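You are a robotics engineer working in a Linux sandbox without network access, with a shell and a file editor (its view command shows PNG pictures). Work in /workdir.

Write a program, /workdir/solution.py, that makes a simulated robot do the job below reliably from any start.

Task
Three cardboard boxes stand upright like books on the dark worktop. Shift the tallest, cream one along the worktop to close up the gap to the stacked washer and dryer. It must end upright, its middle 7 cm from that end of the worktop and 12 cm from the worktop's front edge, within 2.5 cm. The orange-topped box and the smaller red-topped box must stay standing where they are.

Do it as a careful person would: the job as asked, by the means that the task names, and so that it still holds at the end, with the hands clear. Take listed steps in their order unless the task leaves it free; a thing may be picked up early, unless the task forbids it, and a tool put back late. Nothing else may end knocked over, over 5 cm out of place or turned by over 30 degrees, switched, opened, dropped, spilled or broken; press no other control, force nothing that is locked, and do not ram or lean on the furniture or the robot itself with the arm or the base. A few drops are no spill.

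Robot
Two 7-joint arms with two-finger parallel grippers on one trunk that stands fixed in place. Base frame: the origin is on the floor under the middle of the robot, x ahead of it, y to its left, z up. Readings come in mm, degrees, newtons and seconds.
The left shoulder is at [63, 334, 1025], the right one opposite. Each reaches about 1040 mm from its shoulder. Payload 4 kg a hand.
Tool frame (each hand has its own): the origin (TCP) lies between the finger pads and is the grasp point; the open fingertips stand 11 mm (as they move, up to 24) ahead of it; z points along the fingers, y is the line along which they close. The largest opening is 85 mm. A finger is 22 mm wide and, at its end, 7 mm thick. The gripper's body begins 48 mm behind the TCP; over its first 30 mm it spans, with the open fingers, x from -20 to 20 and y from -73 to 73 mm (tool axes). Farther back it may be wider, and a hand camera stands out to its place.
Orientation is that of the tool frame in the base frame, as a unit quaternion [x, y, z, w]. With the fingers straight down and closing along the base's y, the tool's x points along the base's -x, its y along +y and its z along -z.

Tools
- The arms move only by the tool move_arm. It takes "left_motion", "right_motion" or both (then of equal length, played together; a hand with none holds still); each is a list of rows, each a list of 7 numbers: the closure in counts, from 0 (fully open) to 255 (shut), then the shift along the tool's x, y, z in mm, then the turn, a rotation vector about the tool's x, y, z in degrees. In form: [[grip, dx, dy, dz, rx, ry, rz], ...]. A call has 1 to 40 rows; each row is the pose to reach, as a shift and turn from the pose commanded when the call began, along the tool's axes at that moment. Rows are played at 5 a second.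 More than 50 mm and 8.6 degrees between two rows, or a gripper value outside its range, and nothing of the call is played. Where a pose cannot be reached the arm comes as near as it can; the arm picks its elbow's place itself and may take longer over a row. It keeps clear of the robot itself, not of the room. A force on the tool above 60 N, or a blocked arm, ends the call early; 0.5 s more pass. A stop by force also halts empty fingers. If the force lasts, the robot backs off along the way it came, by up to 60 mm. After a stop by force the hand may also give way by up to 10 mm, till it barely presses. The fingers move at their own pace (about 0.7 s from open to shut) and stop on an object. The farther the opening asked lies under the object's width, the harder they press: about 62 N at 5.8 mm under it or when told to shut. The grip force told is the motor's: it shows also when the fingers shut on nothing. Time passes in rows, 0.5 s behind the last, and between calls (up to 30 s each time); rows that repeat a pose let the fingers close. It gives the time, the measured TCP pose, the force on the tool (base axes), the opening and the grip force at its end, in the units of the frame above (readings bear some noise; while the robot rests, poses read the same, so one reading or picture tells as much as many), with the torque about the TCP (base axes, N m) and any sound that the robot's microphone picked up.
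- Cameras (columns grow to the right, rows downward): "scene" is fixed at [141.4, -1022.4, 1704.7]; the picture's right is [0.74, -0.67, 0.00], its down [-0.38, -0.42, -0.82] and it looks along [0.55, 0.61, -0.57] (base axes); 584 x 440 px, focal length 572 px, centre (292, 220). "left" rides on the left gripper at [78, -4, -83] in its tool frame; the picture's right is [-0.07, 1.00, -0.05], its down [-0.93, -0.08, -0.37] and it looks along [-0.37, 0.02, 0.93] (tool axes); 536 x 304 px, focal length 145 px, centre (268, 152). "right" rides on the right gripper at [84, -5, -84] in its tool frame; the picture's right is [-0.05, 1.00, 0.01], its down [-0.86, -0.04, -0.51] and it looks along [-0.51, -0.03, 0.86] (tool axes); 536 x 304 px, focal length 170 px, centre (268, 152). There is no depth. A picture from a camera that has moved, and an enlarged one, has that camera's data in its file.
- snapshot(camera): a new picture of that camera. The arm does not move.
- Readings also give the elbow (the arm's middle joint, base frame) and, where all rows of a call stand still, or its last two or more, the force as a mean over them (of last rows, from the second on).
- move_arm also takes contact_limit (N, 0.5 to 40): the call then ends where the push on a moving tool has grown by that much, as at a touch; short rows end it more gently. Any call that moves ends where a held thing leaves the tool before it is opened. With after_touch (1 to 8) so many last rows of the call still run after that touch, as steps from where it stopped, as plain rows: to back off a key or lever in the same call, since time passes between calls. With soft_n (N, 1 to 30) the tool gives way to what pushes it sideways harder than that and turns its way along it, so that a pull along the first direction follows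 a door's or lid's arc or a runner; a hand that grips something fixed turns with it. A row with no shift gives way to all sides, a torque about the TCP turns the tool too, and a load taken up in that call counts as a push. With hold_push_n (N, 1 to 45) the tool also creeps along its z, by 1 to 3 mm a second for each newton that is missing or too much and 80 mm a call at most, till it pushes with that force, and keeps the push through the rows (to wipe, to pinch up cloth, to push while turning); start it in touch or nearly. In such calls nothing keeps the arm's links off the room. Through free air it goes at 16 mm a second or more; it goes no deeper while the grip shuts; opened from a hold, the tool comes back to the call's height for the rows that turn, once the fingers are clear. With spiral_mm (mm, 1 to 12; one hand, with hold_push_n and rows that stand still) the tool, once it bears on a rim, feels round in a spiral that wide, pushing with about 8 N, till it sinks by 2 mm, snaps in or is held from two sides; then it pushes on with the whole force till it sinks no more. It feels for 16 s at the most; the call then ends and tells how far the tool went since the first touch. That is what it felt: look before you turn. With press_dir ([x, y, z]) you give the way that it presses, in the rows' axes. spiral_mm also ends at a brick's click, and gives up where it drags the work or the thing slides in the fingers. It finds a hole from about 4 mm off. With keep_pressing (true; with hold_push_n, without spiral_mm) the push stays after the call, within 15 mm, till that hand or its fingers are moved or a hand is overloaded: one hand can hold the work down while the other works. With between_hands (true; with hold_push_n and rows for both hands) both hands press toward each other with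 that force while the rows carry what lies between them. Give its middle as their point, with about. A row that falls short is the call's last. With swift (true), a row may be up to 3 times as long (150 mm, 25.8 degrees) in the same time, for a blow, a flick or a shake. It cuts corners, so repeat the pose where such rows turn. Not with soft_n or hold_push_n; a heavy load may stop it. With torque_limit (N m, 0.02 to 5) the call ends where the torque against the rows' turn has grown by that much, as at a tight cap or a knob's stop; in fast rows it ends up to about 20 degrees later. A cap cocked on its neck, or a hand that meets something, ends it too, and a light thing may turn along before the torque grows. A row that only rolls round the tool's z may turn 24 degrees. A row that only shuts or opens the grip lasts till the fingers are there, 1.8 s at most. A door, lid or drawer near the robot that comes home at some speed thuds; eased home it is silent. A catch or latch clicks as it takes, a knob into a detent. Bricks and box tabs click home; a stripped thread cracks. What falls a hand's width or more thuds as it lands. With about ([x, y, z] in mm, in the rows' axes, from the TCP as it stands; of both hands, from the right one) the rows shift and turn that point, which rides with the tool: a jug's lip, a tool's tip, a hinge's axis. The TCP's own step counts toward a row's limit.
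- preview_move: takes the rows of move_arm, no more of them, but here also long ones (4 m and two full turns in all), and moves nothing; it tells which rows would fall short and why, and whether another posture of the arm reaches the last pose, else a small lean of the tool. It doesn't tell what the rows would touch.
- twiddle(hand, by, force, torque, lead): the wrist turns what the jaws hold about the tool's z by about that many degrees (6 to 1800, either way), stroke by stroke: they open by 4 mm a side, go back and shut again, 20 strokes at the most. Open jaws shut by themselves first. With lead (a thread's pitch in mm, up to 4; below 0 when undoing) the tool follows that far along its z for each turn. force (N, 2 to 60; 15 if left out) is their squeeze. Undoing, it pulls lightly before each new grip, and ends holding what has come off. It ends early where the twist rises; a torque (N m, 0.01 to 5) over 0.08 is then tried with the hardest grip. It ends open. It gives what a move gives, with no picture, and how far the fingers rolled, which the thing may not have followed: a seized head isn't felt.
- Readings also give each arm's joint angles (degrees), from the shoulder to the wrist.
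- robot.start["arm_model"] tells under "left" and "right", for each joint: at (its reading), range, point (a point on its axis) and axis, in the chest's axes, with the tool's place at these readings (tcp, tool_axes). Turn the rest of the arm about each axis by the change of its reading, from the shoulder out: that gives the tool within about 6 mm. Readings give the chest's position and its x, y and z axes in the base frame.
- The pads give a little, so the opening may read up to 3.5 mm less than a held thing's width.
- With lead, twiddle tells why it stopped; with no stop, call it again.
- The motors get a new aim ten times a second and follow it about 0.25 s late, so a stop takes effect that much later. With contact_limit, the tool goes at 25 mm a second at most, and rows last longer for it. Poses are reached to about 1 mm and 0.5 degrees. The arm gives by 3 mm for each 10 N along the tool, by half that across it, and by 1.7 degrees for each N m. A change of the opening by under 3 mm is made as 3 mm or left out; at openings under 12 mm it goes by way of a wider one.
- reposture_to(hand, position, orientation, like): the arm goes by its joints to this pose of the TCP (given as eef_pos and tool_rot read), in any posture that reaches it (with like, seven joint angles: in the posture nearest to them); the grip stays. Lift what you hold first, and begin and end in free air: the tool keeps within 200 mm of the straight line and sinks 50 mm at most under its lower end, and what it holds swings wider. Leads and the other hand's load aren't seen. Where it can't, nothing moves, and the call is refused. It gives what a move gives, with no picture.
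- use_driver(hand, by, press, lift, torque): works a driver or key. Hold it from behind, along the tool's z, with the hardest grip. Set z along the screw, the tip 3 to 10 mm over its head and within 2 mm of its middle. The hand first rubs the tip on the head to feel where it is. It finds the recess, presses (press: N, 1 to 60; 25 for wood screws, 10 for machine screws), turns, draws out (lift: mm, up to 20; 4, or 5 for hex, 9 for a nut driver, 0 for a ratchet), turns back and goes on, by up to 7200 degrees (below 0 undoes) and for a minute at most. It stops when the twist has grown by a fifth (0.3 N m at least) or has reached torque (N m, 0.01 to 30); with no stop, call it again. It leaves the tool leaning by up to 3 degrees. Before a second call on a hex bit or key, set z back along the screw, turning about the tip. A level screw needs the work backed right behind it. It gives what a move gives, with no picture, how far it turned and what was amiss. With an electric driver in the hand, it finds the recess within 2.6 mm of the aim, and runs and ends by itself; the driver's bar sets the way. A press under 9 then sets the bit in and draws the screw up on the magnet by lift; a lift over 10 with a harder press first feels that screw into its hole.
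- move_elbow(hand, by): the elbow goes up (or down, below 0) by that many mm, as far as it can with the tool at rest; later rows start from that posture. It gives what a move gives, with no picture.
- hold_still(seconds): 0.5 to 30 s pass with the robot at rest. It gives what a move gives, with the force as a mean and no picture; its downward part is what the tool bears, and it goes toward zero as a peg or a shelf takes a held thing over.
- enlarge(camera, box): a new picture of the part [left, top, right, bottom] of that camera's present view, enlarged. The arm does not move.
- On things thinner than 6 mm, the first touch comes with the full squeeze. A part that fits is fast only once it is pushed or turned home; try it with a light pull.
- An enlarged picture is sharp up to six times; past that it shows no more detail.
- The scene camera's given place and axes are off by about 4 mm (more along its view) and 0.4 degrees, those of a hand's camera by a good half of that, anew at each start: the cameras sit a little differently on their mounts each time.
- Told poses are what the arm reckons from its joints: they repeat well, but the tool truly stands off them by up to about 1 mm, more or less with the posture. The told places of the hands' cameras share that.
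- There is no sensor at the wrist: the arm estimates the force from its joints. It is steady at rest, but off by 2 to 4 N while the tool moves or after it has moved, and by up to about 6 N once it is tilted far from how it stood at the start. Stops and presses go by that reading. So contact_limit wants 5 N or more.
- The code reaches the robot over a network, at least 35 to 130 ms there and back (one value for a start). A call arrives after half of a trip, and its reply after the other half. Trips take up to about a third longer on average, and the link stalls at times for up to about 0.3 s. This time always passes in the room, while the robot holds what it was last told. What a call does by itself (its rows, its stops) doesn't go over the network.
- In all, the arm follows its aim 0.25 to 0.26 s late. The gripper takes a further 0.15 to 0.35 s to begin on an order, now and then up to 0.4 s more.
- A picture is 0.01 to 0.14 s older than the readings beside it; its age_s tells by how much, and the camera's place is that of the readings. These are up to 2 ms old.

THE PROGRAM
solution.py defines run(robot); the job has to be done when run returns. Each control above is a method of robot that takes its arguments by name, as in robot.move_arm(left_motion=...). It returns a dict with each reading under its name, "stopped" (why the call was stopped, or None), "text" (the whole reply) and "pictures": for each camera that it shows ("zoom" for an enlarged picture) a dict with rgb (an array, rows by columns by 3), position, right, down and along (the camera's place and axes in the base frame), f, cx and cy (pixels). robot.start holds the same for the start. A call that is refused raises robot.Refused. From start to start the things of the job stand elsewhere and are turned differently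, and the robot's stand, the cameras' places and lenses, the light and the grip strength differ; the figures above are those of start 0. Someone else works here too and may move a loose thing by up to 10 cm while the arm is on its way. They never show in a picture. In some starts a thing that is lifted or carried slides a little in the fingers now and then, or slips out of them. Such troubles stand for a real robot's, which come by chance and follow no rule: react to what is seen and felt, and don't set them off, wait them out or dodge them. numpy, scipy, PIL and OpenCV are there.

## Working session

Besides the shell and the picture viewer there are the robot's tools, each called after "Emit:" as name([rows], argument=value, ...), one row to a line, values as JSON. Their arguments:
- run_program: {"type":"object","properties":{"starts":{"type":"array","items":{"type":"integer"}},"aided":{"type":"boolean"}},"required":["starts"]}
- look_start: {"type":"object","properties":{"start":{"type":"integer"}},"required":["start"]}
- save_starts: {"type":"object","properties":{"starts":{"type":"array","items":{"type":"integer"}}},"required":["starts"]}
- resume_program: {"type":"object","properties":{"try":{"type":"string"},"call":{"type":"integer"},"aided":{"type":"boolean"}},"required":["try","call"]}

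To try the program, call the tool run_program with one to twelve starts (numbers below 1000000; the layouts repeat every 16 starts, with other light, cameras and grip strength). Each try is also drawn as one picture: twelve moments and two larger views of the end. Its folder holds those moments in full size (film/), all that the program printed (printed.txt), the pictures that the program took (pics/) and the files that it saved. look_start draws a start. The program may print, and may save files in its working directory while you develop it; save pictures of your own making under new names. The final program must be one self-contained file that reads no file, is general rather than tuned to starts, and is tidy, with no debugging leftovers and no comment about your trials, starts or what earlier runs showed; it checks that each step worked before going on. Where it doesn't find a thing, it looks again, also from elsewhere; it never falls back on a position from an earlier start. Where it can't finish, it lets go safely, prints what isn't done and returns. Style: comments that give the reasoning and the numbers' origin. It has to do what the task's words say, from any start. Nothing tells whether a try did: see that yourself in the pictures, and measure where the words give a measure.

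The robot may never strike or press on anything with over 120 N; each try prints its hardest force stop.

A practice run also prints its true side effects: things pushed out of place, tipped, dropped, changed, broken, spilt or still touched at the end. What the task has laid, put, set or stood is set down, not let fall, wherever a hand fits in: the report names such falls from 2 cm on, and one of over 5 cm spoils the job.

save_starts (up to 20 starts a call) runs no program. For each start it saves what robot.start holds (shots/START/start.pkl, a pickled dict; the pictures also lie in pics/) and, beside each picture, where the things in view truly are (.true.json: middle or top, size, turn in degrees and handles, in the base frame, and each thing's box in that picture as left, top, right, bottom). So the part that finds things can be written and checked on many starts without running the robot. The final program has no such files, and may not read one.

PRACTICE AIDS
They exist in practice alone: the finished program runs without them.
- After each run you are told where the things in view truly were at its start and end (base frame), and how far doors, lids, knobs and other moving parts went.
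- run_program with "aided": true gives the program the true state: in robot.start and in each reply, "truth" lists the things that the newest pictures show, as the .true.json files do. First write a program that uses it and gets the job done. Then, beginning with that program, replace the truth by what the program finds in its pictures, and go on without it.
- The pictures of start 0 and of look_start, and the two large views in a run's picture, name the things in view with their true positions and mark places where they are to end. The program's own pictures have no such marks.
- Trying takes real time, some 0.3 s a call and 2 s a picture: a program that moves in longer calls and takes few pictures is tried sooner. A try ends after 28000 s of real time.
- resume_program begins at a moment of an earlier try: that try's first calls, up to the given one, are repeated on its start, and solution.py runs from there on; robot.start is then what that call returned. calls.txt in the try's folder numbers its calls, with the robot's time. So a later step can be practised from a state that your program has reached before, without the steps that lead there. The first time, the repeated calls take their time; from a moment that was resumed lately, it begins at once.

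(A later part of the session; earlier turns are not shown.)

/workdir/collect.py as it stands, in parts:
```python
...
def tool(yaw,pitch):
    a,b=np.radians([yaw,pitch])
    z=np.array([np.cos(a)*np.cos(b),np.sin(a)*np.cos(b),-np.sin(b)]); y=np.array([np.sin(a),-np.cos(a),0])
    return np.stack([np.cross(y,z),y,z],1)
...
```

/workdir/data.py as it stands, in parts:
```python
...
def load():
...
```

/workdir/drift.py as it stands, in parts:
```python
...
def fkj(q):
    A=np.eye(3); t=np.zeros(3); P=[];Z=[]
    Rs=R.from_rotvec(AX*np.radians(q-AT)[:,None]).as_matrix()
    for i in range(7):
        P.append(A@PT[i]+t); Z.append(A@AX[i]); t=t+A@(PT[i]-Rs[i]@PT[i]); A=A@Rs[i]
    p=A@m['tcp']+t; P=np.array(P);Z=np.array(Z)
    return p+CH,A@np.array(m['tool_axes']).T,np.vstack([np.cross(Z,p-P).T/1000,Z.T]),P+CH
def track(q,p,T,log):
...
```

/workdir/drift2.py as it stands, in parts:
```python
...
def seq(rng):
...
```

```bash
cd /workdir && sed -n 292,445p dev.py; cat drift2.py
```

```text
def fit_box(views, box, others=(), free_height=False):
    """Pull a box onto the edges in the pictures. Its foot's height and its scale need several views."""
    def changed(p):
        lift, growth = p[3:] if free_height else (0, 0)
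        return Box(box.kind, box.foot + [p[0], p[1], lift], box.yaw + p[2], box.scale + growth / 100)

    def misfit(p):
        trial = changed(p)
        axes = np.stack([heading(trial.yaw), heading(trial.yaw + 90), UP])
        gaps = [weight * ((view.project(trial.foot + unit * trial.size @ axes) - pixels) * normal).sum(-1)
                for view, (unit, normal, pixels, weight) in zip(views, matches)]
        return np.concatenate(gaps + [0.05 * p])  # what the pictures don't show stays as it is

    for reach in (9, 7, 5, 4, 3):
        matches = [match_edges(view, box, reach, others) for view in views]
        box = changed(least_squares(misfit, np.zeros(5 if free_height else 3), loss="soft_l1",
                                    f_scale=0.5, max_nfev=10).x)
    return box


def merit(share, edges):
    """Support of an outline, discounted where little of it is seen: a few edges may fit by chance."""
    return share * edges / (edges + 1)


def find_box(views, kind, worktop, others=(), known=None):
    """Search the strip before the oven for a box; None if nothing fits well.

    Places where a top of the right colour would stand out are ranked by their
    outline, and the best few are fitted. The strip ends short of the mirror
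    images in the oven's door. A known box lends its height and scale, so that
    one view is enough, and is sought only as far as someone may have moved it.
    """
    grid = worktop.point(np.arange(-20, 290, 4.0)[:, None], np.arange(0, -1120, -4.0)).reshape(-1, 3)
    if known is None:
        sizings = [(0.96 + 0.02 * k, worktop.corner[2] + 6.0 * k) for k in range(-2, 3)]
    else:
        sizings = [(known.scale, known.foot[2])]
        grid = grid[np.linalg.norm((grid - known.foot)[:, :2], axis=1) < 130]
    masks = [top_colour_mask(view, kind, worktop) for view in views]

    def coloured(points):
        """Share of each set of points that is seen in the top's colour."""
        seen = [view.shows(points, others) for view in views]
        hits = sum((s * view.sample(mask, view.project(points))).sum(-1)
                   for view, mask, s in zip(views, masks, seen))
        return hits / np.maximum(sum(s.sum(-1) for s in seen), 0.6 * points.shape[-2])

    inside = np.array([[x, y, 1] for x in (-0.36, 0, 0.36) for y in (-0.2, 0.2)])
    around = 65 * heading(np.arange(0, 360, 45.0))  # just outside any of the tops
    trials = []
    for scale, height in sizings:
        size = NOMINAL_SIZE[kind] * scale
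        grid[:, 2] = height
        feet = grid[coloured(grid[:, None] + UP * size[2]) > 0.6]
        feet = feet[coloured(feet[:, None] + UP * size[2] + around) < 0.65]
        for yaw in np.arange(-90, 90, 7.5):
            share = coloured(feet[:, None] + inside * size @ np.stack([heading(yaw), heading(yaw + 90), UP]))
            trials += [(*foot, yaw, scale, s) for foot, s in zip(feet[share > 0.7], share[share > 0.7])]
    if not trials:
        return None

    trials = np.array(trials)
    rank = np.concatenate([
        part[:, 5] * merit(*edge_support(views, part[:, :3], part[:, 3],
                                         NOMINAL_SIZE[kind] * part[:, 4:5], 5.0, others))
        for part in np.array_split(trials, len(trials) // 4000 + 1)])
    fits = []
    for _ in range(4):
        if rank.max() < 0.3:
            break
        best = trials[np.argmax(rank)]
        rank[(np.linalg.norm(trials[:, :2] - best[:2], axis=1) < 14)
             & (np.abs(half_turn(trials[:, 3] - best[3])) < 20)] = 0
        box = fit_box(views, Box(kind, best[:3], best[3], best[4]), others, free_height=known is None)
        if 0.85 < box.scale < 1.1:
            fits.append((merit(*box_support(views, box, others)), box))
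    score, box = max(fits, key=lambda fit: fit[0], default=(0, None))
    global LAST; LAST=(len(trials),[round(float(f[0]),2) for f in fits]) #DBG
    return box if score > GOOD_FIT else None


def follow_box(view, box, worktop, others):
    """Where a known box is in a new view: as it was if that is out of sight, None if it is gone."""
    stayed = fit_box([view], box, others)
    share, edges = box_support([view], stayed, others)
    found = find_box([view], box.kind, worktop, others, known=box)
    global LASTF; LASTF=(round(float(share),2),round(float(edges),1)) #DBG
    if found is not None and box_support([view], found, others)[0] > share + 0.05:
        return found
    if edges < 1.5:
        return found or box
    if share < 0.65:
        return None
    return stayed if edges > 3.5 else box


# ------------------------------------------------------------------ the route

def rectangle_gap(points, middle, turn, size):
    """Distance from points to a rectangle, below 0 inside; places are complex, depth + 1j * along."""
    local = (points - middle) * np.exp(-1j * np.radians(turn))
    x, y = np.abs(local.real) - size[0] / 2, np.abs(local.imag) - size[1] / 2
    return np.hypot(np.maximum(x, 0), np.maximum(y, 0)) + np.minimum(np.maximum(x, y), 0)


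def clearance(poses, cream, others, worktop):
    """Least gap to anything of the cream box and the hand on it, for poses (depth, along, turn).

    The hand rides above the other boxes, so only the dryer is in its way.
    """
    middle, turn = (poses[..., 0] + 1j * poses[..., 1])[..., None], poses[..., 2:]
    spin = np.exp(1j * np.radians(turn))
    width, thickness, _ = cream.size
    sides = middle + spin * np.array([complex(x * width, y * thickness)
                                      for x in np.linspace(-0.5, 0.5, 4) for y in (-0.5, 0.5)])
    hand = middle + spin * (GRIP_INSET - width / 2 + HAND_OUTLINE)
    gaps = [OVEN_DEPTH - sides.real, DRYER_GAP - sides.imag, DRYER_GAP - hand.imag,
            np.maximum(KNOB_DEPTH - sides.real, sides.imag - KNOB_ALONG)]
    for box in others:
        depth, along, its_turn = worktop.pose(box)
        corners = (CORNERS[:4, :2] * box.size[:2]) @ [1, 1j] * np.exp(1j * np.radians(its_turn))
        gaps += [rectangle_gap(sides, complex(depth, along), its_turn, box.size),
                 rectangle_gap(complex(depth, along) + corners, middle, turn, cream.size)]
    return np.concatenate(gaps, -1).min(-1)


def plan_route(start, cream, others, worktop):
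    """Poses (depth, along, turn), about 5 mm apart, that take the cream box from start to the goal.

    It is the shortest way on a grid whose steps cost more in a narrow gap and
    where the box's middle nears the front edge, at which it would not stand.
    """
    steps = np.array([5.0, 5.0, 6.0])
    low = np.minimum([-30, start[1] - 60, -24], np.minimum(start, GOAL - 20))
    high = np.maximum([235, GOAL[1] + 20, 24], start)
    ticks = [g + s * np.arange(np.floor((a - g) / s), np.ceil((b - g) / s) + 1)
             for g, s, a, b in zip(GOAL, steps, low, high)]
    poses = np.stack(np.meshgrid(*ticks, indexing="ij"), -1)
    gap = clearance(poses, cream, others, worktop)

    def unease(room):
        return 40 * np.clip(1 - room / 45, 0, 1.2) ** 3

    cost = (1 + unease(gap) + unease(poses[..., 0] + 5) + 1000 * (gap < LEAST_GAP)).ravel()
    node = np.arange(gap.size).reshape(gap.shape)
    rows, columns, weights = [], [], []
    for move in ((1, 0, 0), (0, 1, 0), (1, 1, 0), (1, -1, 0), (0, 0, 1)):
        a, b = (node[tuple(slice(max(0, s * m), n + min(0, s * m)) for m, n in zip(move, node.shape))].ravel()
                for s in (-1, 1))
        rows.append(a)
        columns.append(b)
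from drift import *
np.set_printoptions(precision=0,suppress=True,linewidth=200)
def hd(a): return np.array([np.cos(np.radians(a)),np.sin(np.radians(a)),0])
def seq(rng):
    pi=rng.uniform(30,42); sx=rng.uniform(452,475)
    C=np.array([rng.uniform(615,735),rng.uniform(115,255),905]); Y=rng.uniform(-6,6); pt=lambda n,u,h:C+n*hd(Y)+u*hd(Y+90)+[0,0,h]
    n,u,psi=rng.uniform(10,220),rng.uniform(-720,-150),rng.uniform(-32,10)
    def g(n,u,psi,back=0):
        T=tool(Y+psi,30); return pt(n,u,178)-32*hd(Y+psi)-back*T[:,2],T
    S=[(np.array([sx-50,-330,1215]),tool(0,pi))]+[(np.array([sx,y,1215]),tool(0,pi)) for y in (-600,-330,-60)]
    S+=[(pt(-25,-205,300),tool(Y+10,pi+20)),g(n,u,psi,190),g(n,u,psi)]
    m=rng.choice([15,200]); S+=[g(m,u*.6,0),g(m,min(-140,u*.3),0),g(120,-70,0),g(120,-70,0,190)]
    return S
if __name__=='__main__':
  for like in ([0,-30,0,120,0,35,0],[-100,35,-70,115,30,50,-60],[-85,50,-65,115,30,50,-60],[100,35,70,115,-30,50,60],[85,50,65,115,-30,50,60]):
    rng=np.random.default_rng(0); A=[]
    for t in range(40):
        S=seq(rng); q,e=ik(*S[0],np.array(like,float)); q0=q; L=[]
        for p,T in S[1:]: q=track(q,p,T,L)
        L=np.array(L); A.append([L.min(0),L.max(0)])
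    A=np.array(A); bad=((A[:,0,:7]<RG[:,0]+3)|(A[:,1,:7]>RG[:,1]-3))
    print(q0,'bad',bad.sum(0),'\n  min',A[:,0].min(0),'\n  max',A[:,1].max(0))
```

View /workdir/start0/pics/000_scene.png

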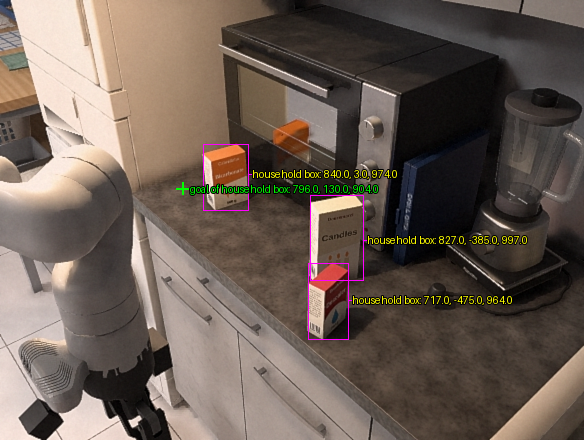

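```bash
cd /workdir && cat > drift4.py <<'EOF'
from drift2 import *
def near(p,T,like):
    q=np.array(like,float)
    for it in range(200):
        a,A,J,P=fkj(q); e=np.r_[(p-a)/1000,R.from_matrix(T@A.T).as_rotvec()]
        Ji=J.T@np.linalg.inv(J@J.T+1e-5*np.eye(6))
        d=np.degrees(Ji@e)+0.3*(np.eye(7)-Ji@J)@(like-q)
        q=q+d*min(1,8/np.abs(d).max())
        if np.abs(d).max()<0.01: break
    return q
print(RG.T)
for like in ([0,0,0,90,0,45,0],):
    like=np.array(like,float)
    rng=np.random.default_rng(0); A=[]; D=[]
    while len(A)<100:
        S=seq(rng)
        if max(np.linalg.norm(p-310*T[:,2]-[58,-332,1025]) for p,T in S)>722: continue
        Q=[near(*s,like) for s in S[:6]]
        dev=[]
        for i in range(5):
            P=np.array([fkj(Q[i]+(Q[i+1]-Q[i])*t)[0]-(S[i][0]+(S[i+1][0]-S[i][0])*t) for t in np.linspace(0,1,11)])
            dev.append(np.r_[P.min(0),P.max(0)])
        D.append(dev)
        q=Q[5]; L=[]
        for p,T in S[6:]+S[-2:]+S[-2:]: q=track(q,p,T,L)
        L=np.array(L); A.append([L.min(0),L.max(0)])
        if abs(L[:,0]).max()>100: print(S[5][0],Q[5],L[:,0].min().round(),L[:,0].max().round())
    A=np.array(A); bad=((A[:,0,:7]<RG[:,0]+3)|(A[:,1,:7]>RG[:,1]-3))
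    print('bad',bad.sum(0),'\n  min',A[:,0].min(0),'\n  max',A[:,1].max(0))
    D=np.array(D); print(D[:,:,:3].min(0),D[:,:,3:].max(0))
EOF
time python drift4.py; cat runs/007_start12/printed.txt | cut -c1-260 | head -40
```

```text
[[-175. -126. -175.    2. -175. -117. -175.]
 [ 175.  126.  175.  145.  175.  117.  175.]]
[ 521. -393. 1178.] [ 18. -16.  25. 123.  -6.  12.  15.] 21.0 243.0
[ 556. -434. 1178.] [ -4.  -5.  24. 116. -63.  30.  79.] -3.0 101.0
[ 543. -352. 1178.] [ 34. -15.  37. 121. -11.  12.  22.] 38.0 230.0
[ 559. -380. 1178.] [ 14.  -9.  20. 119. -10.  10.  15.] 17.0 220.0
[ 640. -327. 1178.] [-12.   3.  -9. 108. -37.  12.  41.] -12.0 102.0
[ 488. -174. 1178.] [-36. -23. -51. 119.   0.  17. -20.] -121.0 -39.0
[ 498. -344. 1178.] [  6. -18.   8. 125.  -2.  13.   5.] 7.0 231.0
[ 627. -464. 1178.] [-21.   5.   4. 106. -64.  25.  75.] -21.0 107.0
[ 502. -559. 1178.] [-25.  -1.  28. 112. -67.  49.  93.] -24.0 104.0
[ 559. -316. 1178.] [-45. -11. -47. 117.  19.  12. -30.] -158.0 -52.0
[ 503. -491. 1178.] [ 37. -24.  54. 120.   0.  16.  21.] 40.0 213.0
[ 509. -334. 1178.] [ 19. -18.  20. 124.  -6.  13.  13.] 21.0 223.0
[ 497. -282. 1178.] [ -3. -18.  -9. 125.   1.  13.  -4.] -160.0 -4.0
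[ 634. -387. 1178.] [-14.   3.  -0. 108. -57.  19.  65.] -17.0 102.0
[ 510. -283. 1178.] [-49. -23. -51. 119.   2.  17. -23.] -133.0 -53.0
bad [6 0 3 0 5 0 0] 
  min [-160.  -57. -160.   24. -202.  -83. -124.  -68. -486. 1163.] 
  max [ 243.   70.  189.  126.  120.   82.  169.  408.   47. 1446.]
[[  0.   0. -36.]
 [  0.  -6. -46.]
 [  0. -11. -47.]
 [-10. -18. -22.]
 [ -8. -68. -41.]] [[15. 25.  0.]
 [12. 10.  0.]
 [12.  6.  0.]
 [17.  1.  6.]
 [69. 73. 64.]]
   mv l 4.4 [ 329.4  480.5 1180. ] [-0.6  0.5  0. ] 0.2 F [-1.7, 0.2, 0.6] w 85.2 0.0 [ -93.   30. -110.   81.   30.  107.  171.]  
   mv r 11.6 [ 420.5 -327.1 1214.4] [-0.3 -0.3 -0.4] 0.04 F [1.1, -2.0, -1.2] w 85.2 0.0 [  0. -30.  -0. 120.   0.  35.  -1.]  
   mv r 13.7 [ 470.7 -596.8 1214.8] [-0.1  0.  -0. ] 0.26 F [0.1, 1.2, 1.3] w 85.2 0.1 [ 44. -28.  72. 101.  -6.  40.  40.]  
 VIEW 0 [([731.0, -369.0, 1000.0], -8.0, 0), ([674.0, 60.0, 977.0], -32.0, 0), ([810.0, -680.0, 967.0], -135.0, 0)]
   mv r 15.9 [ 471.  -327.3 1214.4] [ 0.2 -0.5 -0.4] 0.33 F [0.3, 0.2, 0.3] w 85.2 0.1 [  2. -22.   0. 116.   3.  30.  -3.]  
 VIEW 1 [([731.0, -369.0, 1000.0], -8.0, 0), ([674.0, 60.0, 977.0], -32.0, 0), ([810.0, -680.0, 967.0], -135.0, 0)]
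   mv r 18.2 [ 471.3  -56.9 1215. ] [ 0.5 -0.1  0.2] 0.41 F [0.4, -0.2, 1.1] w 85.2 0.1 [-49. -20. -82.  97.  20.  42. -51.]  
 VIEW 2 [([731.0, -369.0, 1000.0], -8.0, 0), ([674.0, 60.0, 977.0], -32.0, 0), ([810.0, -680.0, 967.0], -135.0, 0)]
find Box(kind='cream', foot=array([ 737.1, -369.9,  899.1]), yaw=np.float64(-8.118138852482453), scale=np.float64(0.9457347988777675)) (53588, [0.87, 0.87, 0.87, 0.55])
find Box(kind='orange', foot=array([677. ,  59.9, 898.4]), yaw=np.float64(-31.444756987581446), scale=np.float64(0.942718191770175)) (33106, [0.89, 0.89, 0.89, 0.89])
find Box(kind='red', foot=array([ 817.1, -681.3,  901.4]), yaw=np.float64(43.17302034585159), scale=np.float64(0.9327973403734668)) (22727, [0.9, 0.9, 0.9, 0.9])
   mv r 27.8 [ 618.5   68.4 1199.1] [ 0.5 -0.2  0.4] 0.3 F [-2.2, 1.0, -2.1] w 85.2 0.1 [-119.  -38. -126.   44.  -23.   75.  -14.]  
 VIEW 3 [([731.0, -369.0, 1000.0], -8.0, 0), ([674.0, 60.0, 977.0], -32.0, 0), ([810.0, -680.0, 967.0], -135.0, 0)]
rough Worktop(corner=array([614.6, 268.9, 905. ]), yaw=np.float64(1.0)) fine Worktop(corner=array([621.2, 247.9, 899.1]), yaw=np.float64(1.5))
   mv r 31.1 [ 555.7 -343.5 1160.9] [ 0.6  0.4 -0.3] 0.31 F [-0.6, 1.0, -2.2] w 85.2 0.0 [-46. -10. -42. 120.   1.   7.  -9.]  
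 VIEW 4 [([731.0, -369.0, 1000.0], -8.0, 0), ([674.0, 60.0, 977.0], -32.0, 0), ([810.0, -680.0, 967.0], -135.0, 0)]
   look cream (array([ 736.6, -370.1,  899.1]), -7.2) (0.95, 6.3)
   look orange (array([676.6,  59.1, 898.4]), -27.4) (0.93, 5.7)
   look red (array([ 816.2, -681.4,  901.4]), 44.3) (0.97, 6.3)
   mv r 34.8 [ 652.8 -359.4 1103. ] [-0.2  0.2 -0.7] 0.08 F [0.6, 1.9, -1.4] w 85.2 0.1 [-158.  -11. -150.  115.   32.   -6.  -36.]  
 VIEW 5 [([731.0, -369.0, 1000.0], -8.0, 0), ([674.0, 60.0, 977.0], -32.0, 0), ([810.0, -680.0, 967.0], -135.0, 0)]
   look cream (array([ 736. , -369.7,  899.1]), -7.2) (0.95, 6.3)
   look orange (array([676.6,  59.1, 898.4]), -27.4) (0.65, 2.8)
   look red (array([ 816.2, -682.3,  901.4]), 43.2) (0.95, 6.9)
   mv r 36.6 [ 717.4 -367.4 1066.7] [ 0.5 -0.1  0.5] 0.09 F [0.9, -0.6, 1.0] w 85.2 0.0 [-160.  -23. -147.  108.   47.  -12.  -55.]  
 VIEW 6 [([731.0, -369.0, 1000.0], -8.0, 0), ([674.0, 60.0, 977.0], -32.0, 0), ([810.0, -680.0, 967.0], -135.0, 0)]
   look cream (array([ 736. , -369.7,  899.1]), -7.2) (1.0, 3.0)
   look orange (array([676.6,  59.1, 898.4]), -27.4) (0.72, 1.3)
   look red (array([ 816.2, -682.2,  901.4]), 45.0) (0.85, 5.6)
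   mv r 39.5 [ 716.5 -367.4 1066.4] [-0.4 -0.1  0.2] 0.15 F [-1.0, -0.3, 1.0] w 54.0 50.8 [-160.  -23. -147.  108.   47.  -13.  -55.]  
   mv r 41.0 [ 717.  -366.9 1066.6] [0.1 0.4 0.4] 0.21 F [-2.8, -0.3, 0.2] w 52.8 78.4 [-160.  -23. -147.  108.   47.  -12.  -55.]  
   mv r 42.2 [ 716.7 -366.9 1066.6] [-0.2  0.4  0.4] 0.21 F [-1.7, -0.1, 1.0] w 52.8 78.6 [-160.  -23. -147.  108.   47.  -12.  -55.]  
   mv r 43.7 [ 717.  -367.7 1066.2] [ 0.1 -0.4 -0. ] 0.21 F [-0.1, 1.4, -0.4] w 69.1 0.1 [-160.  -23. -147.  108.   47.  -12.  -55.]  
   mv r 44.9 [ 651.6 -358.9 1103.6] [-0.8  0.3 -0.1] 0.15 F [1.8, 1.8, -0.8] w 69.1 0.0 [-152.  -12. -142.  115.   47.   -7.  -52.]  
   mv r 48.0 [ 553.  -347.2 1161.4] [-0.6 -0.4  0.2] 0.18 F [0.4, 1.9, -1.4] w 85.2 0.1 [-31.  -9. -29. 121.  15.   8. -21.]  
   mv r 48.7 [ 553.5 -346.8 1161. ] [-0.1 -0.  -0.2] 0.22 F [1.8, 0.5, -0.8] w 85.2 0.1 [-32.  -9. -30. 121.  15.   8. -21.]  
 VIEW 7 [([731.0, -369.0, 1000.0], -8.0, 0), ([674.0, 60.0, 977.0], -32.0, 0), ([810.0, -680.0, 967.0], -135.0, 0)]
   look cream (array([ 737.2, -369.8,  899.1]), -7.2) (0.95, 6.3)
   look orange (array([676.5,  59.4, 898.4]), -27.6) (0.94, 5.7)
   look red (array([ 816.6, -681.5,  901.4]), 44.2) (0.97, 6.3)
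real	0m8.772s
user	0m8.818s
sys	0m0.076s
```

```bash
cd /workdir && cat > drift5.py <<'EOF'
from drift2 import *
import sys
def near(p,T,like):
    q=np.array(like,float)
    for it in range(200):
        a,A,J,P=fkj(q); e=np.r_[(p-a)/1000,R.from_matrix(T@A.T).as_rotvec()]
        Ji=J.T@np.linalg.inv(J@J.T+1e-5*np.eye(6))
        d=np.degrees(Ji@e)+0.3*(np.eye(7)-Ji@J)@(like-q)
        q=q+d*min(1,8/np.abs(d).max())
        if np.abs(d).max()<0.01: break
    return q
if __name__=='__main__':
 for like in eval(sys.argv[1]):
    like=np.array(like,float)
    rng=np.random.default_rng(0); A=[]; D=[];QQ=[]
    while len(A)<100:
        S=seq(rng)
        if max(np.linalg.norm(p-310*T[:,2]-[58,-332,1025]) for p,T in S)>722: continue
        Q=[near(*s,like) for s in S[:6]]; QQ.append(Q[5])
        dev=[]
        for i in range(5):
            P=np.array([fkj(Q[i]+(Q[i+1]-Q[i])*t)[0]-(S[i][0]+(S[i+1][0]-S[i][0])*t) for t in np.linspace(0,1,11)])
            dev.append(np.r_[P.min(0),P.max(0)])
        D.append(dev)
        q=Q[5]; L=[]
        for p,T in S[6:]+S[-2:]+S[-2:]: q=track(q,p,T,L)
        L=np.array(L); A.append([L.min(0),L.max(0),np.abs(np.diff(L,axis=0)).max(0)])
    A=np.array(A); bad=((A[:,0,:7]<RG[:,0]+15)|(A[:,1,:7]>RG[:,1]-15))
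    print(like,'elbow',fkj(like)[3][3],'bad',bad.sum(0),'\n  min',A[:,0].min(0),'\n  max',A[:,1].max(0),'\n  step',A[:,2].max(0),'\n  q5',np.min(QQ,0),np.max(QQ,0))
    D=np.array(D); print(D[:,:,:3].min((0,1)),D[:,:,3:].max((0,1)))
EOF
python drift5.py "[[60,35,50,100,-30,40,50],[90,50,70,100,-30,50,60],[30,50,30,90,0,45,30]]" > a.txt & python drift5.py "[[-60,35,-50,100,30,40,-50],[-90,50,-70,100,30,50,-60],[-30,50,-30,90,0,45,-30]]" > b.txt; wait; cat a.txt b.txt
```

```text
[ 60.  35.  50. 100. -30.  40.  50.] elbow [ 189. -121. 1367.] bad [8 0 0 0 0 0 0] 
  min [  -2.  -60.   -3.   26. -157.  -85.  -57. -105. -546. 1141.] 
  max [ 231.   73.  155.  127.  -11.   78.  120.  350.   65. 1446.] 
  step [20.  6. 24.  7. 29.  7. 28. 22. 44. 14.] 
  q5 [ -0. -22.  15.  35. -81.   9. -57.] [121.  63. 145. 126.  -2.  79.  95.]
[  -0.  -82. -137.] [91. 63. 74.]
[ 90.  50.  70. 100. -30.  50.  60.] elbow [  70.   -4. 1291.] bad [8 0 4 0 0 0 0] 
  min [   5.  -67.   11.   26. -156.  -89.  -53.  -97. -552. 1135.] 
  max [ 282.   74.  278.  127.  -20.   79.  120.  370.   71. 1446.] 
  step [39. 13. 41.  7. 17. 17. 13. 28. 70. 19.] 
  q5 [  7. -16.  73.  35. -86.  14. -54.] [118.  67. 145. 126. -29.  81.  97.]
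[ -0. -20. -53.] [ 65.  56. 142.]
[30. 50. 30. 90.  0. 45. 30.] elbow [ 344. -173. 1293.] bad [10  0  6  0  4  0  0] 
  min [-161.  -68. -160.   24. -173.  -81. -133. -113. -491. 1161.] 
  max [ 269.   70.  273.  127.  128.   77.  137.  401.   56. 1446.] 
  step [62.  3. 60.  7. 23.  4. 24. 17. 22. 20.] 
  q5 [-16. -21. -14.  35. -75.   9. -90.] [125.  57. 133. 125.  68.  78.  94.]
[ -19.  -99. -108.] [76. 64. 46.]
[-60.  35. -50. 100.  30.  40. -50.] elbow [ 172. -539. 1372.] bad [0 0 1 0 0 0 0] 
  min [-157.  -58. -163.   23. -129.  -57. -116.  -87. -648. 1194.] 
  max [ 107.   67.  107.  127.  118.   99.   96.  421.   39. 1446.] 
  step [25.  5. 26.  7. 18.  5. 18. 21. 38. 15.] 
  q5 [-116.  -29. -133.   33.   20.   10. -108.] [ 54.  51. -20. 124.  85.  98.   4.]
[-41. -94. -98.] [112.  29. 152.]
[-90.  50. -70. 100.  30.  50. -60.] elbow [  50. -649. 1300.] bad [0 0 5 0 0 0 0] 
  min [-155.  -65. -167.   23.  -11.   -9. -114.  -61. -666. 1191.] 
  max [  93.   67.   73.  124.  114.   99.   -3.  419.   -6. 1446.] 
  step [13.  7. 15.  7. 14. 11. 13. 19. 66. 21.] 
  q5 [-113.  -39. -134.   33.   20.   15. -105.] [ 51.  54. -34. 124.  92. 100.  -2.]
[-96. -87. -71.] [113.  20. 256.]
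[-30.  50. -30.  90.   0.  45. -30.] elbow [ 334. -496. 1298.] bad [4 0 5 0 3 0 1] 
  min [-160.  -57. -161.   23. -236.  -75. -113. -104. -612. 1178.] 
  max [ 242.   68.  187.  127.  113.   88.  205.  409.   53. 1446.] 
  step [60.  5. 59.  7. 37.  5. 35. 29. 71. 17.] 
  q5 [-118.  -36. -109.   34.  -64.    9. -106.] [ 61.  50.  36. 125.  76.  90.  81.]
[-21. -55. -90.] [ 86.  73. 103.]
```

```bash
cd /workdir && python drift5.py "[[60,90,70,100,-30,40,50],[40,120,60,100,-30,50,30]]" > a.txt & cd /workdir; python drift5.py "[[-60,90,-70,100,30,40,-50],[-40,120,-60,100,30,50,-30]]" > b.txt; wait; cat a.txt b.txt; python - <<'EOF'
import json,glob,numpy as np
for s in range(16):
    T=[]
    for f in glob.glob(f'shots/{s}/pics/*scene*.true.json'): 
        d=json.load(open(f)); T+= d if isinstance(d,list) else d.get('things',[])
    print(s,[(t['centre'][:2],t['yaw'],t['size'][2]) for t in T if t['name']=='household box'])
EOF
```

```text
[ 60.  90.  70. 100. -30.  40.  50.] elbow [ 279.   30. 1019.] bad [2 0 0 0 0 0 0] 
  min [   5.  -49.   12.   26. -143.  -78.  -53.  -84. -536. 1117.] 
  max [ 199.   77.  142.  127.  -31.   80.  111.  372.   77. 1446.] 
  step [ 9.  9.  9.  7. 12.  9. 14. 44. 74. 16.] 
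  q5 [  7. -13.  67.  35. -87.  16. -53.] [115.  69. 144. 126. -31.  81.  96.]
[ -0. -44. -59.] [64. 61. 67.]
[ 40. 120.  60. 100. -30.  50.  30.] elbow [ 343. -104.  810.] bad [0 0 0 0 0 0 0] 
  min [   5.    5.   13.   26. -150.  -47.  -53.  -68. -316. 1096.] 
  max [ 111.   80.  144.  127.  -29.   86.  115.  394.   83. 1443.] 
  step [ 4.  3.  6.  7.  4.  4.  5. 18. 14. 16.] 
  q5 [  7.   3.  46.  35. -95.  16. -54.] [112.  71. 147. 126. -29.  87. 101.]
[ -0. -40. -84.] [57. 54. 55.]
[-60.  90. -70. 100.  30.  40. -50.] elbow [ 262. -699. 1031.] bad [0 0 1 0 0 2 0] 
  min [-142.  -55. -161.   23.   23.   -1. -111.  -50. -677. 1191.] 
  max [  50.   67.  -32.  124.  114.  103.   -6.  431.  -37. 1446.] 
  step [12.  5. 11.  7.  5.  8.  6. 25. 29. 15.] 
  q5 [-108.   -9. -133.   33.   49.   15. -109.] [ 51.  56. -33. 124.  92. 104.  -5.]
[-20. -65. -63.] [103.  23. 148.]
[-40. 120. -60. 100.  30.  50. -30.] elbow [ 336. -573.  819.] bad [0 0 2 0 0 2 0] 
  min [-155.  -57. -166.   23.   16.   -3. -116.  -46. -703. 1176.] 
  max [  66.   70.    7.  124.  122.  108.   -8.  445.  -13. 1444.] 
  step [ 6.  2.  6.  7.  5.  3.  5. 15. 16. 13.] 
  q5 [-103.  -22. -136.   33.   37.   13. -110.] [ 52.  62. -29. 124.  97. 104.  -8.]
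[-34. -58. -78.] [ 94.  27. 151.]
0 [([827.0, -385.0], -23.0, 186.0), ([840.0, 3.0], 169.0, 140.0), ([717.0, -475.0], -171.0, 121.0)]
1 [([747.0, -360.0], -10.0, 191.0), ([849.0, -119.0], -113.0, 143.0), ([798.0, -541.0], 32.0, 124.0)]
2 [([771.0, -384.0], -18.0, 188.0), ([754.0, -95.0], -41.0, 141.0), ([858.0, -460.0], 150.0, 122.0)]
3 [([749.0, -336.0], -16.0, 190.0), ([810.0, 43.0], 165.0, 143.0), ([798.0, -549.0], -149.0, 124.0)]
4 [([830.0, -196.0], -5.0, 186.0), ([751.0, -83.0], -10.0, 139.0), ([897.0, -709.0], 87.0, 121.0)]
5 [([844.0, -209.0], -34.0, 186.0), ([870.0, -60.0], 17.0, 140.0), ([880.0, -551.0], -60.0, 121.0)]
6 [([780.0, -242.0], 5.0, 193.0), ([838.0, -68.0], 155.0, 145.0), ([685.0, -683.0], -58.0, 125.0)]
7 [([848.0, -368.0], -12.0, 187.0), ([745.0, -250.0], -93.0, 140.0), ([884.0, -562.0], -48.0, 122.0)]
8 [([759.0, -507.0], -22.0, 195.0), ([800.0, -200.0], 61.0, 146.0), ([805.0, -710.0], -143.0, 127.0)]
9 [([733.0, -363.0], -10.0, 188.0), ([773.0, -51.0], 130.0, 141.0), ([856.0, -646.0], 17.0, 122.0)]
10 [([684.0, -341.0], 3.0, 193.0), ([876.0, -111.0], -77.0, 145.0), ([712.0, -465.0], -47.0, 126.0)]
11 [([782.0, -31.0], -17.0, 188.0), ([836.0, 64.0], 142.0, 141.0), ([827.0, -362.0], 111.0, 122.0)]
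12 [([731.0, -369.0], -8.0, 189.0), ([674.0, 60.0], -32.0, 141.0), ([810.0, -680.0], -135.0, 123.0)]
13 [([671.0, -54.0], -25.0, 199.0), ([672.0, -240.0], -113.0, 149.0), ([668.0, -578.0], -117.0, 129.0)]
14 [([771.0, -151.0], -24.0, 200.0), ([742.0, -7.0], -139.0, 150.0), ([856.0, -541.0], -122.0, 130.0)]
15 [([804.0, -168.0], -8.0, 194.0), ([787.0, -43.0], 23.0, 145.0), ([684.0, -750.0], 150.0, 126.0)]
```

```bash
cd /workdir && ls runs/007_start14 runs/007_start14/film | head -40; cut -c1-220 runs/007_start14/printed.txt | sed -n 18,70p
```

```text
runs/007_start14:
calls.txt
film
film.png
log.pkl
pics
printed.txt
solution.py

runs/007_start14/film:
00_0s.png
01_11s.png
02_18s.png
03_29s.png
04_35s.png
05_44s.png
06_57s.png
07_62s.png
08_68s.png
09_73s.png
10_78s.png
11_79s.png
   look orange (array([744. ,  -7.9, 899.4]), 40.9) (0.96, 5.9)
   look red (array([ 853. , -541.1,  907.3]), 59.5) (0.93, 6.9)
   mv r 33.2 [ 692.7 -118.7 1115.2] [ 0.1 -0.7 -0.3] 0.19 F [1.4, 1.7, -1.9] w 85.2 0.0 [  14.   37.  -45.   81.   89.   77. -103.]  
 VIEW 5 [([771.0, -151.0, 1003.0], -24.0, 0), ([742.0, -7.0, 978.0], -139.0, 0), ([856.0, -541.0, 968.0], -122.0, 0)]
   look cream (array([ 772.1, -152.2,  901.5]), -23.5) (0.96, 6.3)
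   look orange (array([744. ,  -7.9, 899.4]), 40.9) (1.0, 3.2)
   look red (array([ 854. , -540.4,  907.3]), 58.3) (0.91, 6.9)
   mv r 35.0 [ 752.5 -143.7 1078.4] [ 0.2 -0.1  0.4] 0.1 F [1.8, 0.8, -0.3] w 85.2 0.1 [  10.   43.  -43.   77.   94.   71. -102.]  
 VIEW 6 [([771.0, -151.0, 1003.0], -24.0, 0), ([742.0, -7.0, 978.0], -139.0, 0), ([856.0, -541.0, 968.0], -122.0, 0)]
   look cream (array([ 772.1, -152.2,  901.5]), -23.5) (0.89, 3.5)
   look orange (array([744. ,  -7.9, 899.4]), 40.9) (1.0, 0.7)
   look red (array([ 854.8, -540.6,  907.3]), 58.1) (0.89, 6.9)
   mv r 37.9 [ 752.1 -143.3 1078.4] [-0.2  0.3  0.4] 0.15 F [1.0, 1.2, 0.0] w 52.8 4.2 [  11.   43.  -43.   77.   94.   71. -102.]  
   mv r 39.6 [ 751.8 -143.4 1079.2] [-0.5  0.2  1.2] 0.2 F [1.5, 2.2, 2.0] w 50.8 51.3 [  11.   43.  -43.   77.   94.   71. -102.]  
leg [  74.6 -347.9  -22.8] [ 130. -295.    0.] gap 25.0 depth 75.0 185.0
   mv r 44.2 [ 806.7  -99.6 1079.9] [ 0.1  0.2 -0.1] 0.27 F [0.5, -1.5, -0.1] w 49.5 55.4 [  2.  44. -47.  78.  98.  48. -88.]  
 VIEW 7 [([829.0, -99.0, 1003.0], -1.0, 0), ([742.0, -7.0, 978.0], -139.0, 0), ([856.0, -541.0, 968.0], -122.0, 0)]
   look orange (array([744. ,  -7.9, 899.4]), 40.9) (0.0, 0.0)
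   look red (array([ 854.8, -540.6,  907.3]), 58.1) (0.73, 2.8)
   inhand [2.1 0.6] (np.float64(0.9885190740352919), np.float64(2.38))
leg [ 130. -295.    0.] [ 184.8 -220.     0. ] gap 25.0 depth 120.0 185.0
   mv r 49.5 [ 861.3  -24.4 1081. ] [-1.1  1.1  1. ] 0.25 F [1.6, -1.9, 1.3] w 48.0 36.5 [ 12.  55. -47.  55.  95.  52. -75.]  
 VIEW 8 [([886.0, -24.0, 1003.0], 0.0, 0), ([742.0, -7.0, 978.0], -139.0, 0), ([856.0, -541.0, 968.0], -122.0, 0)]
   look orange (array([744. ,  -7.9, 899.4]), 40.9) (0.0, 0.0)
   look red (array([ 854.8, -540.6,  907.3]), 58.1) (0.0, 0.0)
   inhand [3.1 1.4] (np.float64(0.9343275255377187), np.float64(3.18))
leg [ 184.8 -220.     0. ] [ 181.6 -145.     0. ] gap 25.0 depth 120.0 185.0
   mv r 54.1 [ 859.6   48.3 1082.6] [-0.5 -1.2  2.6] 0.33 F [3.2, -3.1, 4.2] w 44.8 14.5 [ 23.  60. -45.  40.  92.  57. -68.]  
   mv r 56.7 [ 859.5   48.4 1082.7] [-0.6 -1.1  2.7] 0.33 F [2.3, -0.9, 0.2] w 70.5 0.1 [ 24.  60. -45.  40.  92.  57. -69.]  
   mv r 57.9 [ 795.3   49.4 1117.4] [ 0.1 -1.  -0.1] 0.21 F [1.8, 0.4, -0.1] w 70.5 0.1 [ 22.  51. -44.  54.  91.  60. -77.]  
   mv r 59.2 [ 695.3   51.4 1175.4] [-0.3 -0.3  0.4] 0.19 F [2.6, 0.0, -1.7] w 85.2 0.0 [ 23.  39. -48.  67.  88.  67. -82.]  
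   mv r 60.0 [ 695.4   52.  1173.3] [-0.2  0.3  0.3] 0.16 F [1.2, 1.0, -0.6] w 85.2 0.0 [ 23.  39. -48.  67.  88.  67. -83.]  
 VIEW 9 [([886.0, 47.0, 1003.0], -1.0, 0), ([742.0, -7.0, 978.0], -139.0, 0), ([856.0, -541.0, 968.0], -122.0, 0)]
   look cream (array([887.8,  45.7, 901.5]), -0.7) (0.96, 6.1)
   look orange (array([742.8,  -8.5, 899.4]), 40.7) (0.94, 5.1)
   look red (array([ 854.8, -542. ,  907.3]), 57.0) (0.84, 4.7)
   mv r 62.1 [ 801.2   46.6 1115.6] [-0.1 -0.2  0.1] 0.17 F [1.8, -0.3, -2.3] w 85.2 0.1 [ 22.  51. -45.  54.  91.  60. -76.]  
 VIEW 10 [([886.0, 47.0, 1003.0], -1.0, 0), ([742.0, -7.0, 978.0], -139.0, 0), ([856.0, -541.0, 968.0], -122.0, 0)]
   look cream (array([887.4,  46.3, 901.5]), -0.7) (0.96, 6.3)
   look orange (array([742.8,  -8.5, 899.4]), 40.7) (0.84, 2.2)
   look red (array([ 854.8, -542. ,  907.3]), 57.0) (0.44, 1.2)
   mv r 63.7 [ 866.2   47.2 1078. ] [0.4 0.7 0. ] 0.21 F [1.1, -0.3, -0.8] w 85.2 0.0 [ 23.  61. -45.  39.  92.  56. -68.]  
 VIEW 11 [([886.0, 47.0, 1003.0], -1.0, 0), ([742.0, -7.0, 978.0], -139.0, 0), ([856.0, -541.0, 968.0], -122.0, 0)]
   look cream (array([887.4,  46.3, 901.5]), -0.7) (1.0, 3.0)
   look orange (array([742.8,  -8.5, 899.4]), 40.7) (0.0, 0.0)
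   look red (array([ 854.8, -542. ,  907.3]), 57.0) (0.0, 0.0)
   mv r 66.4 [ 866.1   46.1 1077.5] [ 0.3 -0.4 -0.5] 0.21 F [2.3, -0.2, -1.4] w 59.2 1.1 [ 23.  61. -45.  39.  92.  56. -68.] stopped in row 3 (right hand): the held thing left the tool; the commanded pose is now the mea
   mv r 67.8 [ 866.2   46.2 1078.7] [0.1 0.1 1.2] 0.19 F [2.3, 1.2, 2.0] w 51.2 51.1 [ 23.  61. -45.  39.  92.  56. -68.]  
leg [ 187.2 -147.9   -0.1] [120. -70.   0.] gap 25.0 depth 120.0 187.0
   mv r 73.2 [ 799.3  125.6 1079.5] [-0.3  0.5  0. ] 0.05 F [2.0, -1.9, -1.4] w 50.0 56.3 [ 33.  60. -42.  39.  92.  62. -74.]  
   mv r 74.0 [ 799.3  125.4 1079.6] [-0.3  0.3  1.6] 0.3 F [1.2, -0.9, 0.3] w 49.5 55.9 [ 33.  60. -42.  40.  92.  62. -75.]  
   mv r 75.7 [ 799.5  125.  1078.1] [-0.1 -0.1  0.1] 0.3 F [2.0, -1.2, 0.6] w 70.5 0.0 [ 33.  60. -42.  40.  92.  62. -75.]  
   mv r 76.9 [ 735.   125.8 1115.1] [ 0.4 -0.2 -0.4] 0.3 F [1.4, 0.3, -0.6] w 70.5 0.1 [ 33.  52. -44.  52.  92.  67. -81.]  
```

View /workdir/runs/007_start14/film.png

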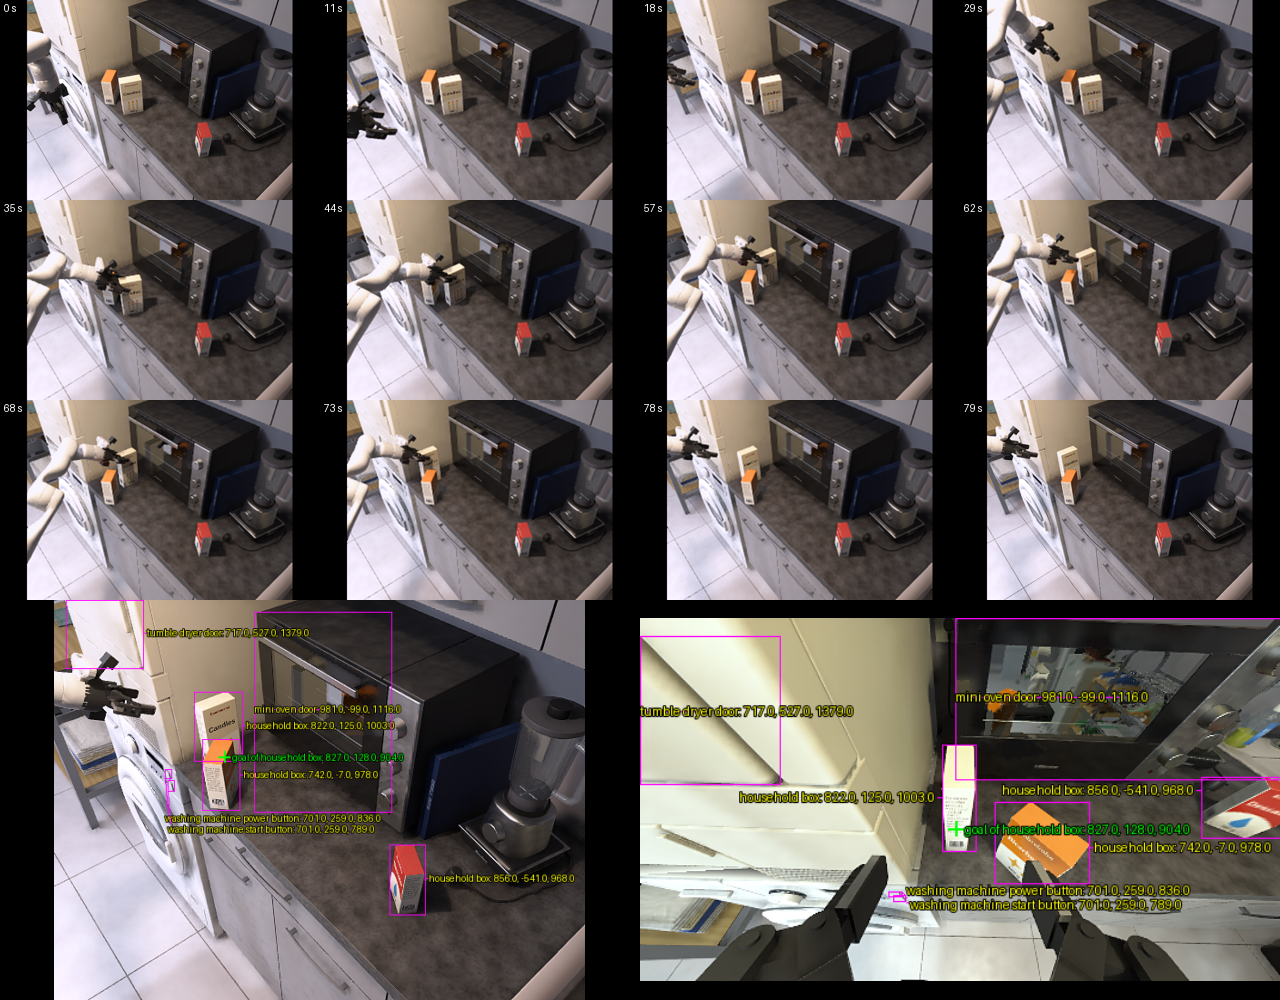

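```bash
cd /workdir && cat > drift6.py <<'EOF'
from drift5 import *
for ready,like in eval(sys.argv[1]):
    like=np.array(like,float); RP=(np.array(ready,float),tool(0,36)); q0=near(*RP,like)
    rng=np.random.default_rng(0); A=[]; B=[]
    while len(A)<80:
        S=seq(rng)
        if max(np.linalg.norm(p-310*T[:,2]-[58,-332,1025]) for p,T in S)>722: continue
        for out,path in ((A,S[5:]+S[-2:]+S[-2:]),(B,S[1:5]+[RP])):
            if out is B and len(B)>10: continue
            q=q0; L=[]
            for p,T in path: q=track(q,p,T,L)
            L=np.array(L); out.append([L.min(0),L.max(0),np.abs(np.diff(L,axis=0)).max(0),L[-1]])
    print(ready,like,'q0',q0,'elbow',fkj(q0)[3][3])
    for A in (np.array(A),np.array(B)):
        bad=((A[:,0,:7]<RG[:,0]+12)|(A[:,1,:7]>RG[:,1]-12))
        print('  bad',bad.sum(0),'\n    min',A[:,0].min(0),'\n    max',A[:,1].max(0),'\n    step',A[:,2].max(0)[:7],'end',A[0,3,:7])
EOF
python drift6.py "[((420,-330,1215),[40,120,60,100,-30,50,30]),((420,-480,1215),[40,120,60,100,-30,50,30]),((450,-600,1215),[0,40,40,100,-30,50,30])]" > a.txt & cd /workdir; python drift6.py "[((420,-330,1215),[-90,50,-120,120,60,50,-60]),((420,-150,1215),[-60,50,-120,110,60,50,-60]),((450,-60,1215),[-30,40,-90,100,60,50,-60])]" > b.txt; wait; cat a.txt b.txt
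```

```text
(420, -330, 1215) [ 40. 120.  60. 100. -30.  50.  30.] q0 [ 85.  45. 162. 119. -66.  89.  72.] elbow [ 103.  -33. 1320.]
  bad [2 0 0 0 0 0 0] 
    min [  14.  -51.   39.   26. -148.  -81.  -39.  -17. -544.  991.] 
    max [ 206.   94.  162.  127.  -28.   96.  108.  413.   90. 1446.] 
    step [ 8. 10.  9.  7. 10. 11.  8.] end [ 99.  69. 126.  93. -75.  64.  12.]
  bad [0 0 0 0 0 1 0] 
    min [  53.   -1.  112.   32.  -89.   64.   -2.   36. -336. 1152.] 
    max [  96.   72.  162.  119.  -44.  106.   88.  283.   71. 1446.] 
    step [4. 3. 3. 7. 3. 1. 4.] end [ 83.  46. 162. 119. -66.  92.  73.]
(420, -480, 1215) [ 40. 120.  60. 100. -30.  50.  30.] q0 [ 52.  31. 147. 114. -70.  98.  93.] elbow [ 208. -168. 1384.]
  bad [0 0 4 0 0 5 0] 
    min [   7.   17.   70.   26. -121.   15.  -39.   -6. -304.  951.] 
    max [ 102.  100.  174.  127.  -53.  112.  103.  425.   87. 1425.] 
    step [4. 2. 5. 7. 4. 2. 5.] end [ 94.  75. 134.  93. -82.  73.  13.]
  bad [ 0  0  2  0  0 11  0] 
    min [  24.   10.  102.   32. -103.   73.   -2.  111. -301. 1117.] 
    max [  85.   77.  164.  119.  -63.  115.   96.  310.   77. 1438.] 
    step [5. 3. 7. 7. 2. 3. 4.] end [ 43.  35. 146. 114. -73. 106.  95.]
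(450, -600, 1215) [  0.  40.  40. 100. -30.  50.  30.] q0 [ -7.  -4.  53. 101. -51.  60.  79.] elbow [  38. -335. 1445.]
  bad [ 3  0  1  0 10  0  0] 
    min [-184.  -69. -179.   23. -192.  -78. -110. -125. -421. 1170.] 
    max [ 210.   68.  132.  127.  106.   81.  156.  399.   55. 1446.] 
    step [64.  4. 62.  7. 48.  5. 46.] end [ 78.  17.  27.  92.  56.  44. -84.]
  bad [0 0 0 0 0 0 0] 
    min [-134.  -44. -134.   30.  -57.   30.  -49. -115. -646. 1265.] 
    max [  -1.   56.   53.  118.   54.   89.   83.  241.  -74. 1446.] 
    step [16.  6. 17.  7. 11.  4.  8.] end [-122.   45. -117.   98.   33.   48.    8.]
(420, -330, 1215) [ -90.   50. -120.  120.   60.   50.  -60.] q0 [-101.   39. -152.  118.   63.   67.  -61.] elbow [  -6. -587. 1352.]
  bad [ 0  0 17  0  0  0  1] 
    min [-155.  -66. -174.   23.   -2.  -48. -190.  -12. -722. 1142.] 
    max [  44.   75.  -47.  124.  129.  102.  -15.  426.   40. 1446.] 
    step [16.  6. 18.  7. 16.  8. 13.] end [ 16.  29. -65.  90.  88.  76. -96.]
  bad [0 0 0 0 0 0 0] 
    min [-144.  -39. -159.   30.  -17.   42.  -81. -113. -708. 1194.] 
    max [ -76.   67. -125.  118.   73.   88.    0.  244. -129. 1446.] 
    step [4. 3. 2. 7. 6. 4. 7.] end [-130.   33. -157.  118.   45.   48.  -42.]
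(420, -150, 1215) [ -60.   50. -120.  110.   60.   50.  -60.] q0 [ -65.   19. -138.  110.   67.   76.  -86.] elbow [ 101. -456. 1425.]
  bad [0 0 2 0 0 5 0] 
    min [-149.  -63. -166.   23.   -0.   -0. -106.   14. -739. 1066.] 
    max [  43.   85.  -50.  124.  129.  110.  -16.  442.   -0. 1446.] 
    step [14.  6. 15.  7.  9.  7.  8.] end [ 13.  34. -74.  90.  94.  83. -96.]
  bad [0 0 0 0 0 0 0] 
    min [-140.  -38. -152.   29.  -21.   44.  -89.    4. -736. 1137.] 
    max [  23.   75.  -69.  118.   85.   97.    5.  341. -121. 1446.] 
    step [ 8. 13. 13.  7. 16. 13. 11.] end [ -79.   16. -147.  110.   63.   69.  -83.]
(450, -60, 1215) [-30.  40. -90. 100.  60.  50. -60.] q0 [-18.   7. -86.  98.  61.  69. -85.] elbow [  98. -354. 1443.]
  bad [0 0 0 0 0 6 0] 
    min [ -83.    3. -145.   23.   60.   40. -117.   63. -740. 1050.] 
    max [  45.   87.  -46.  124.  131.  112.  -16.  447.  -90. 1445.] 
    step [10.  4. 10.  7.  4.  6.  5.] end [ 13.  34. -75.  90.  94.  83. -96.]
  bad [0 0 0 0 0 0 0] 
    min [ -83.    5. -155.   29.   60.   66.  -91.   84. -737. 1127.] 
    max [  23.   76.  -67.  117.   87.  101.  -23.  347. -224. 1444.] 
    step [14.  4. 14.  7.  4.  4.  5.] end [-18.   9. -89.  98.  64.  71. -87.]
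```

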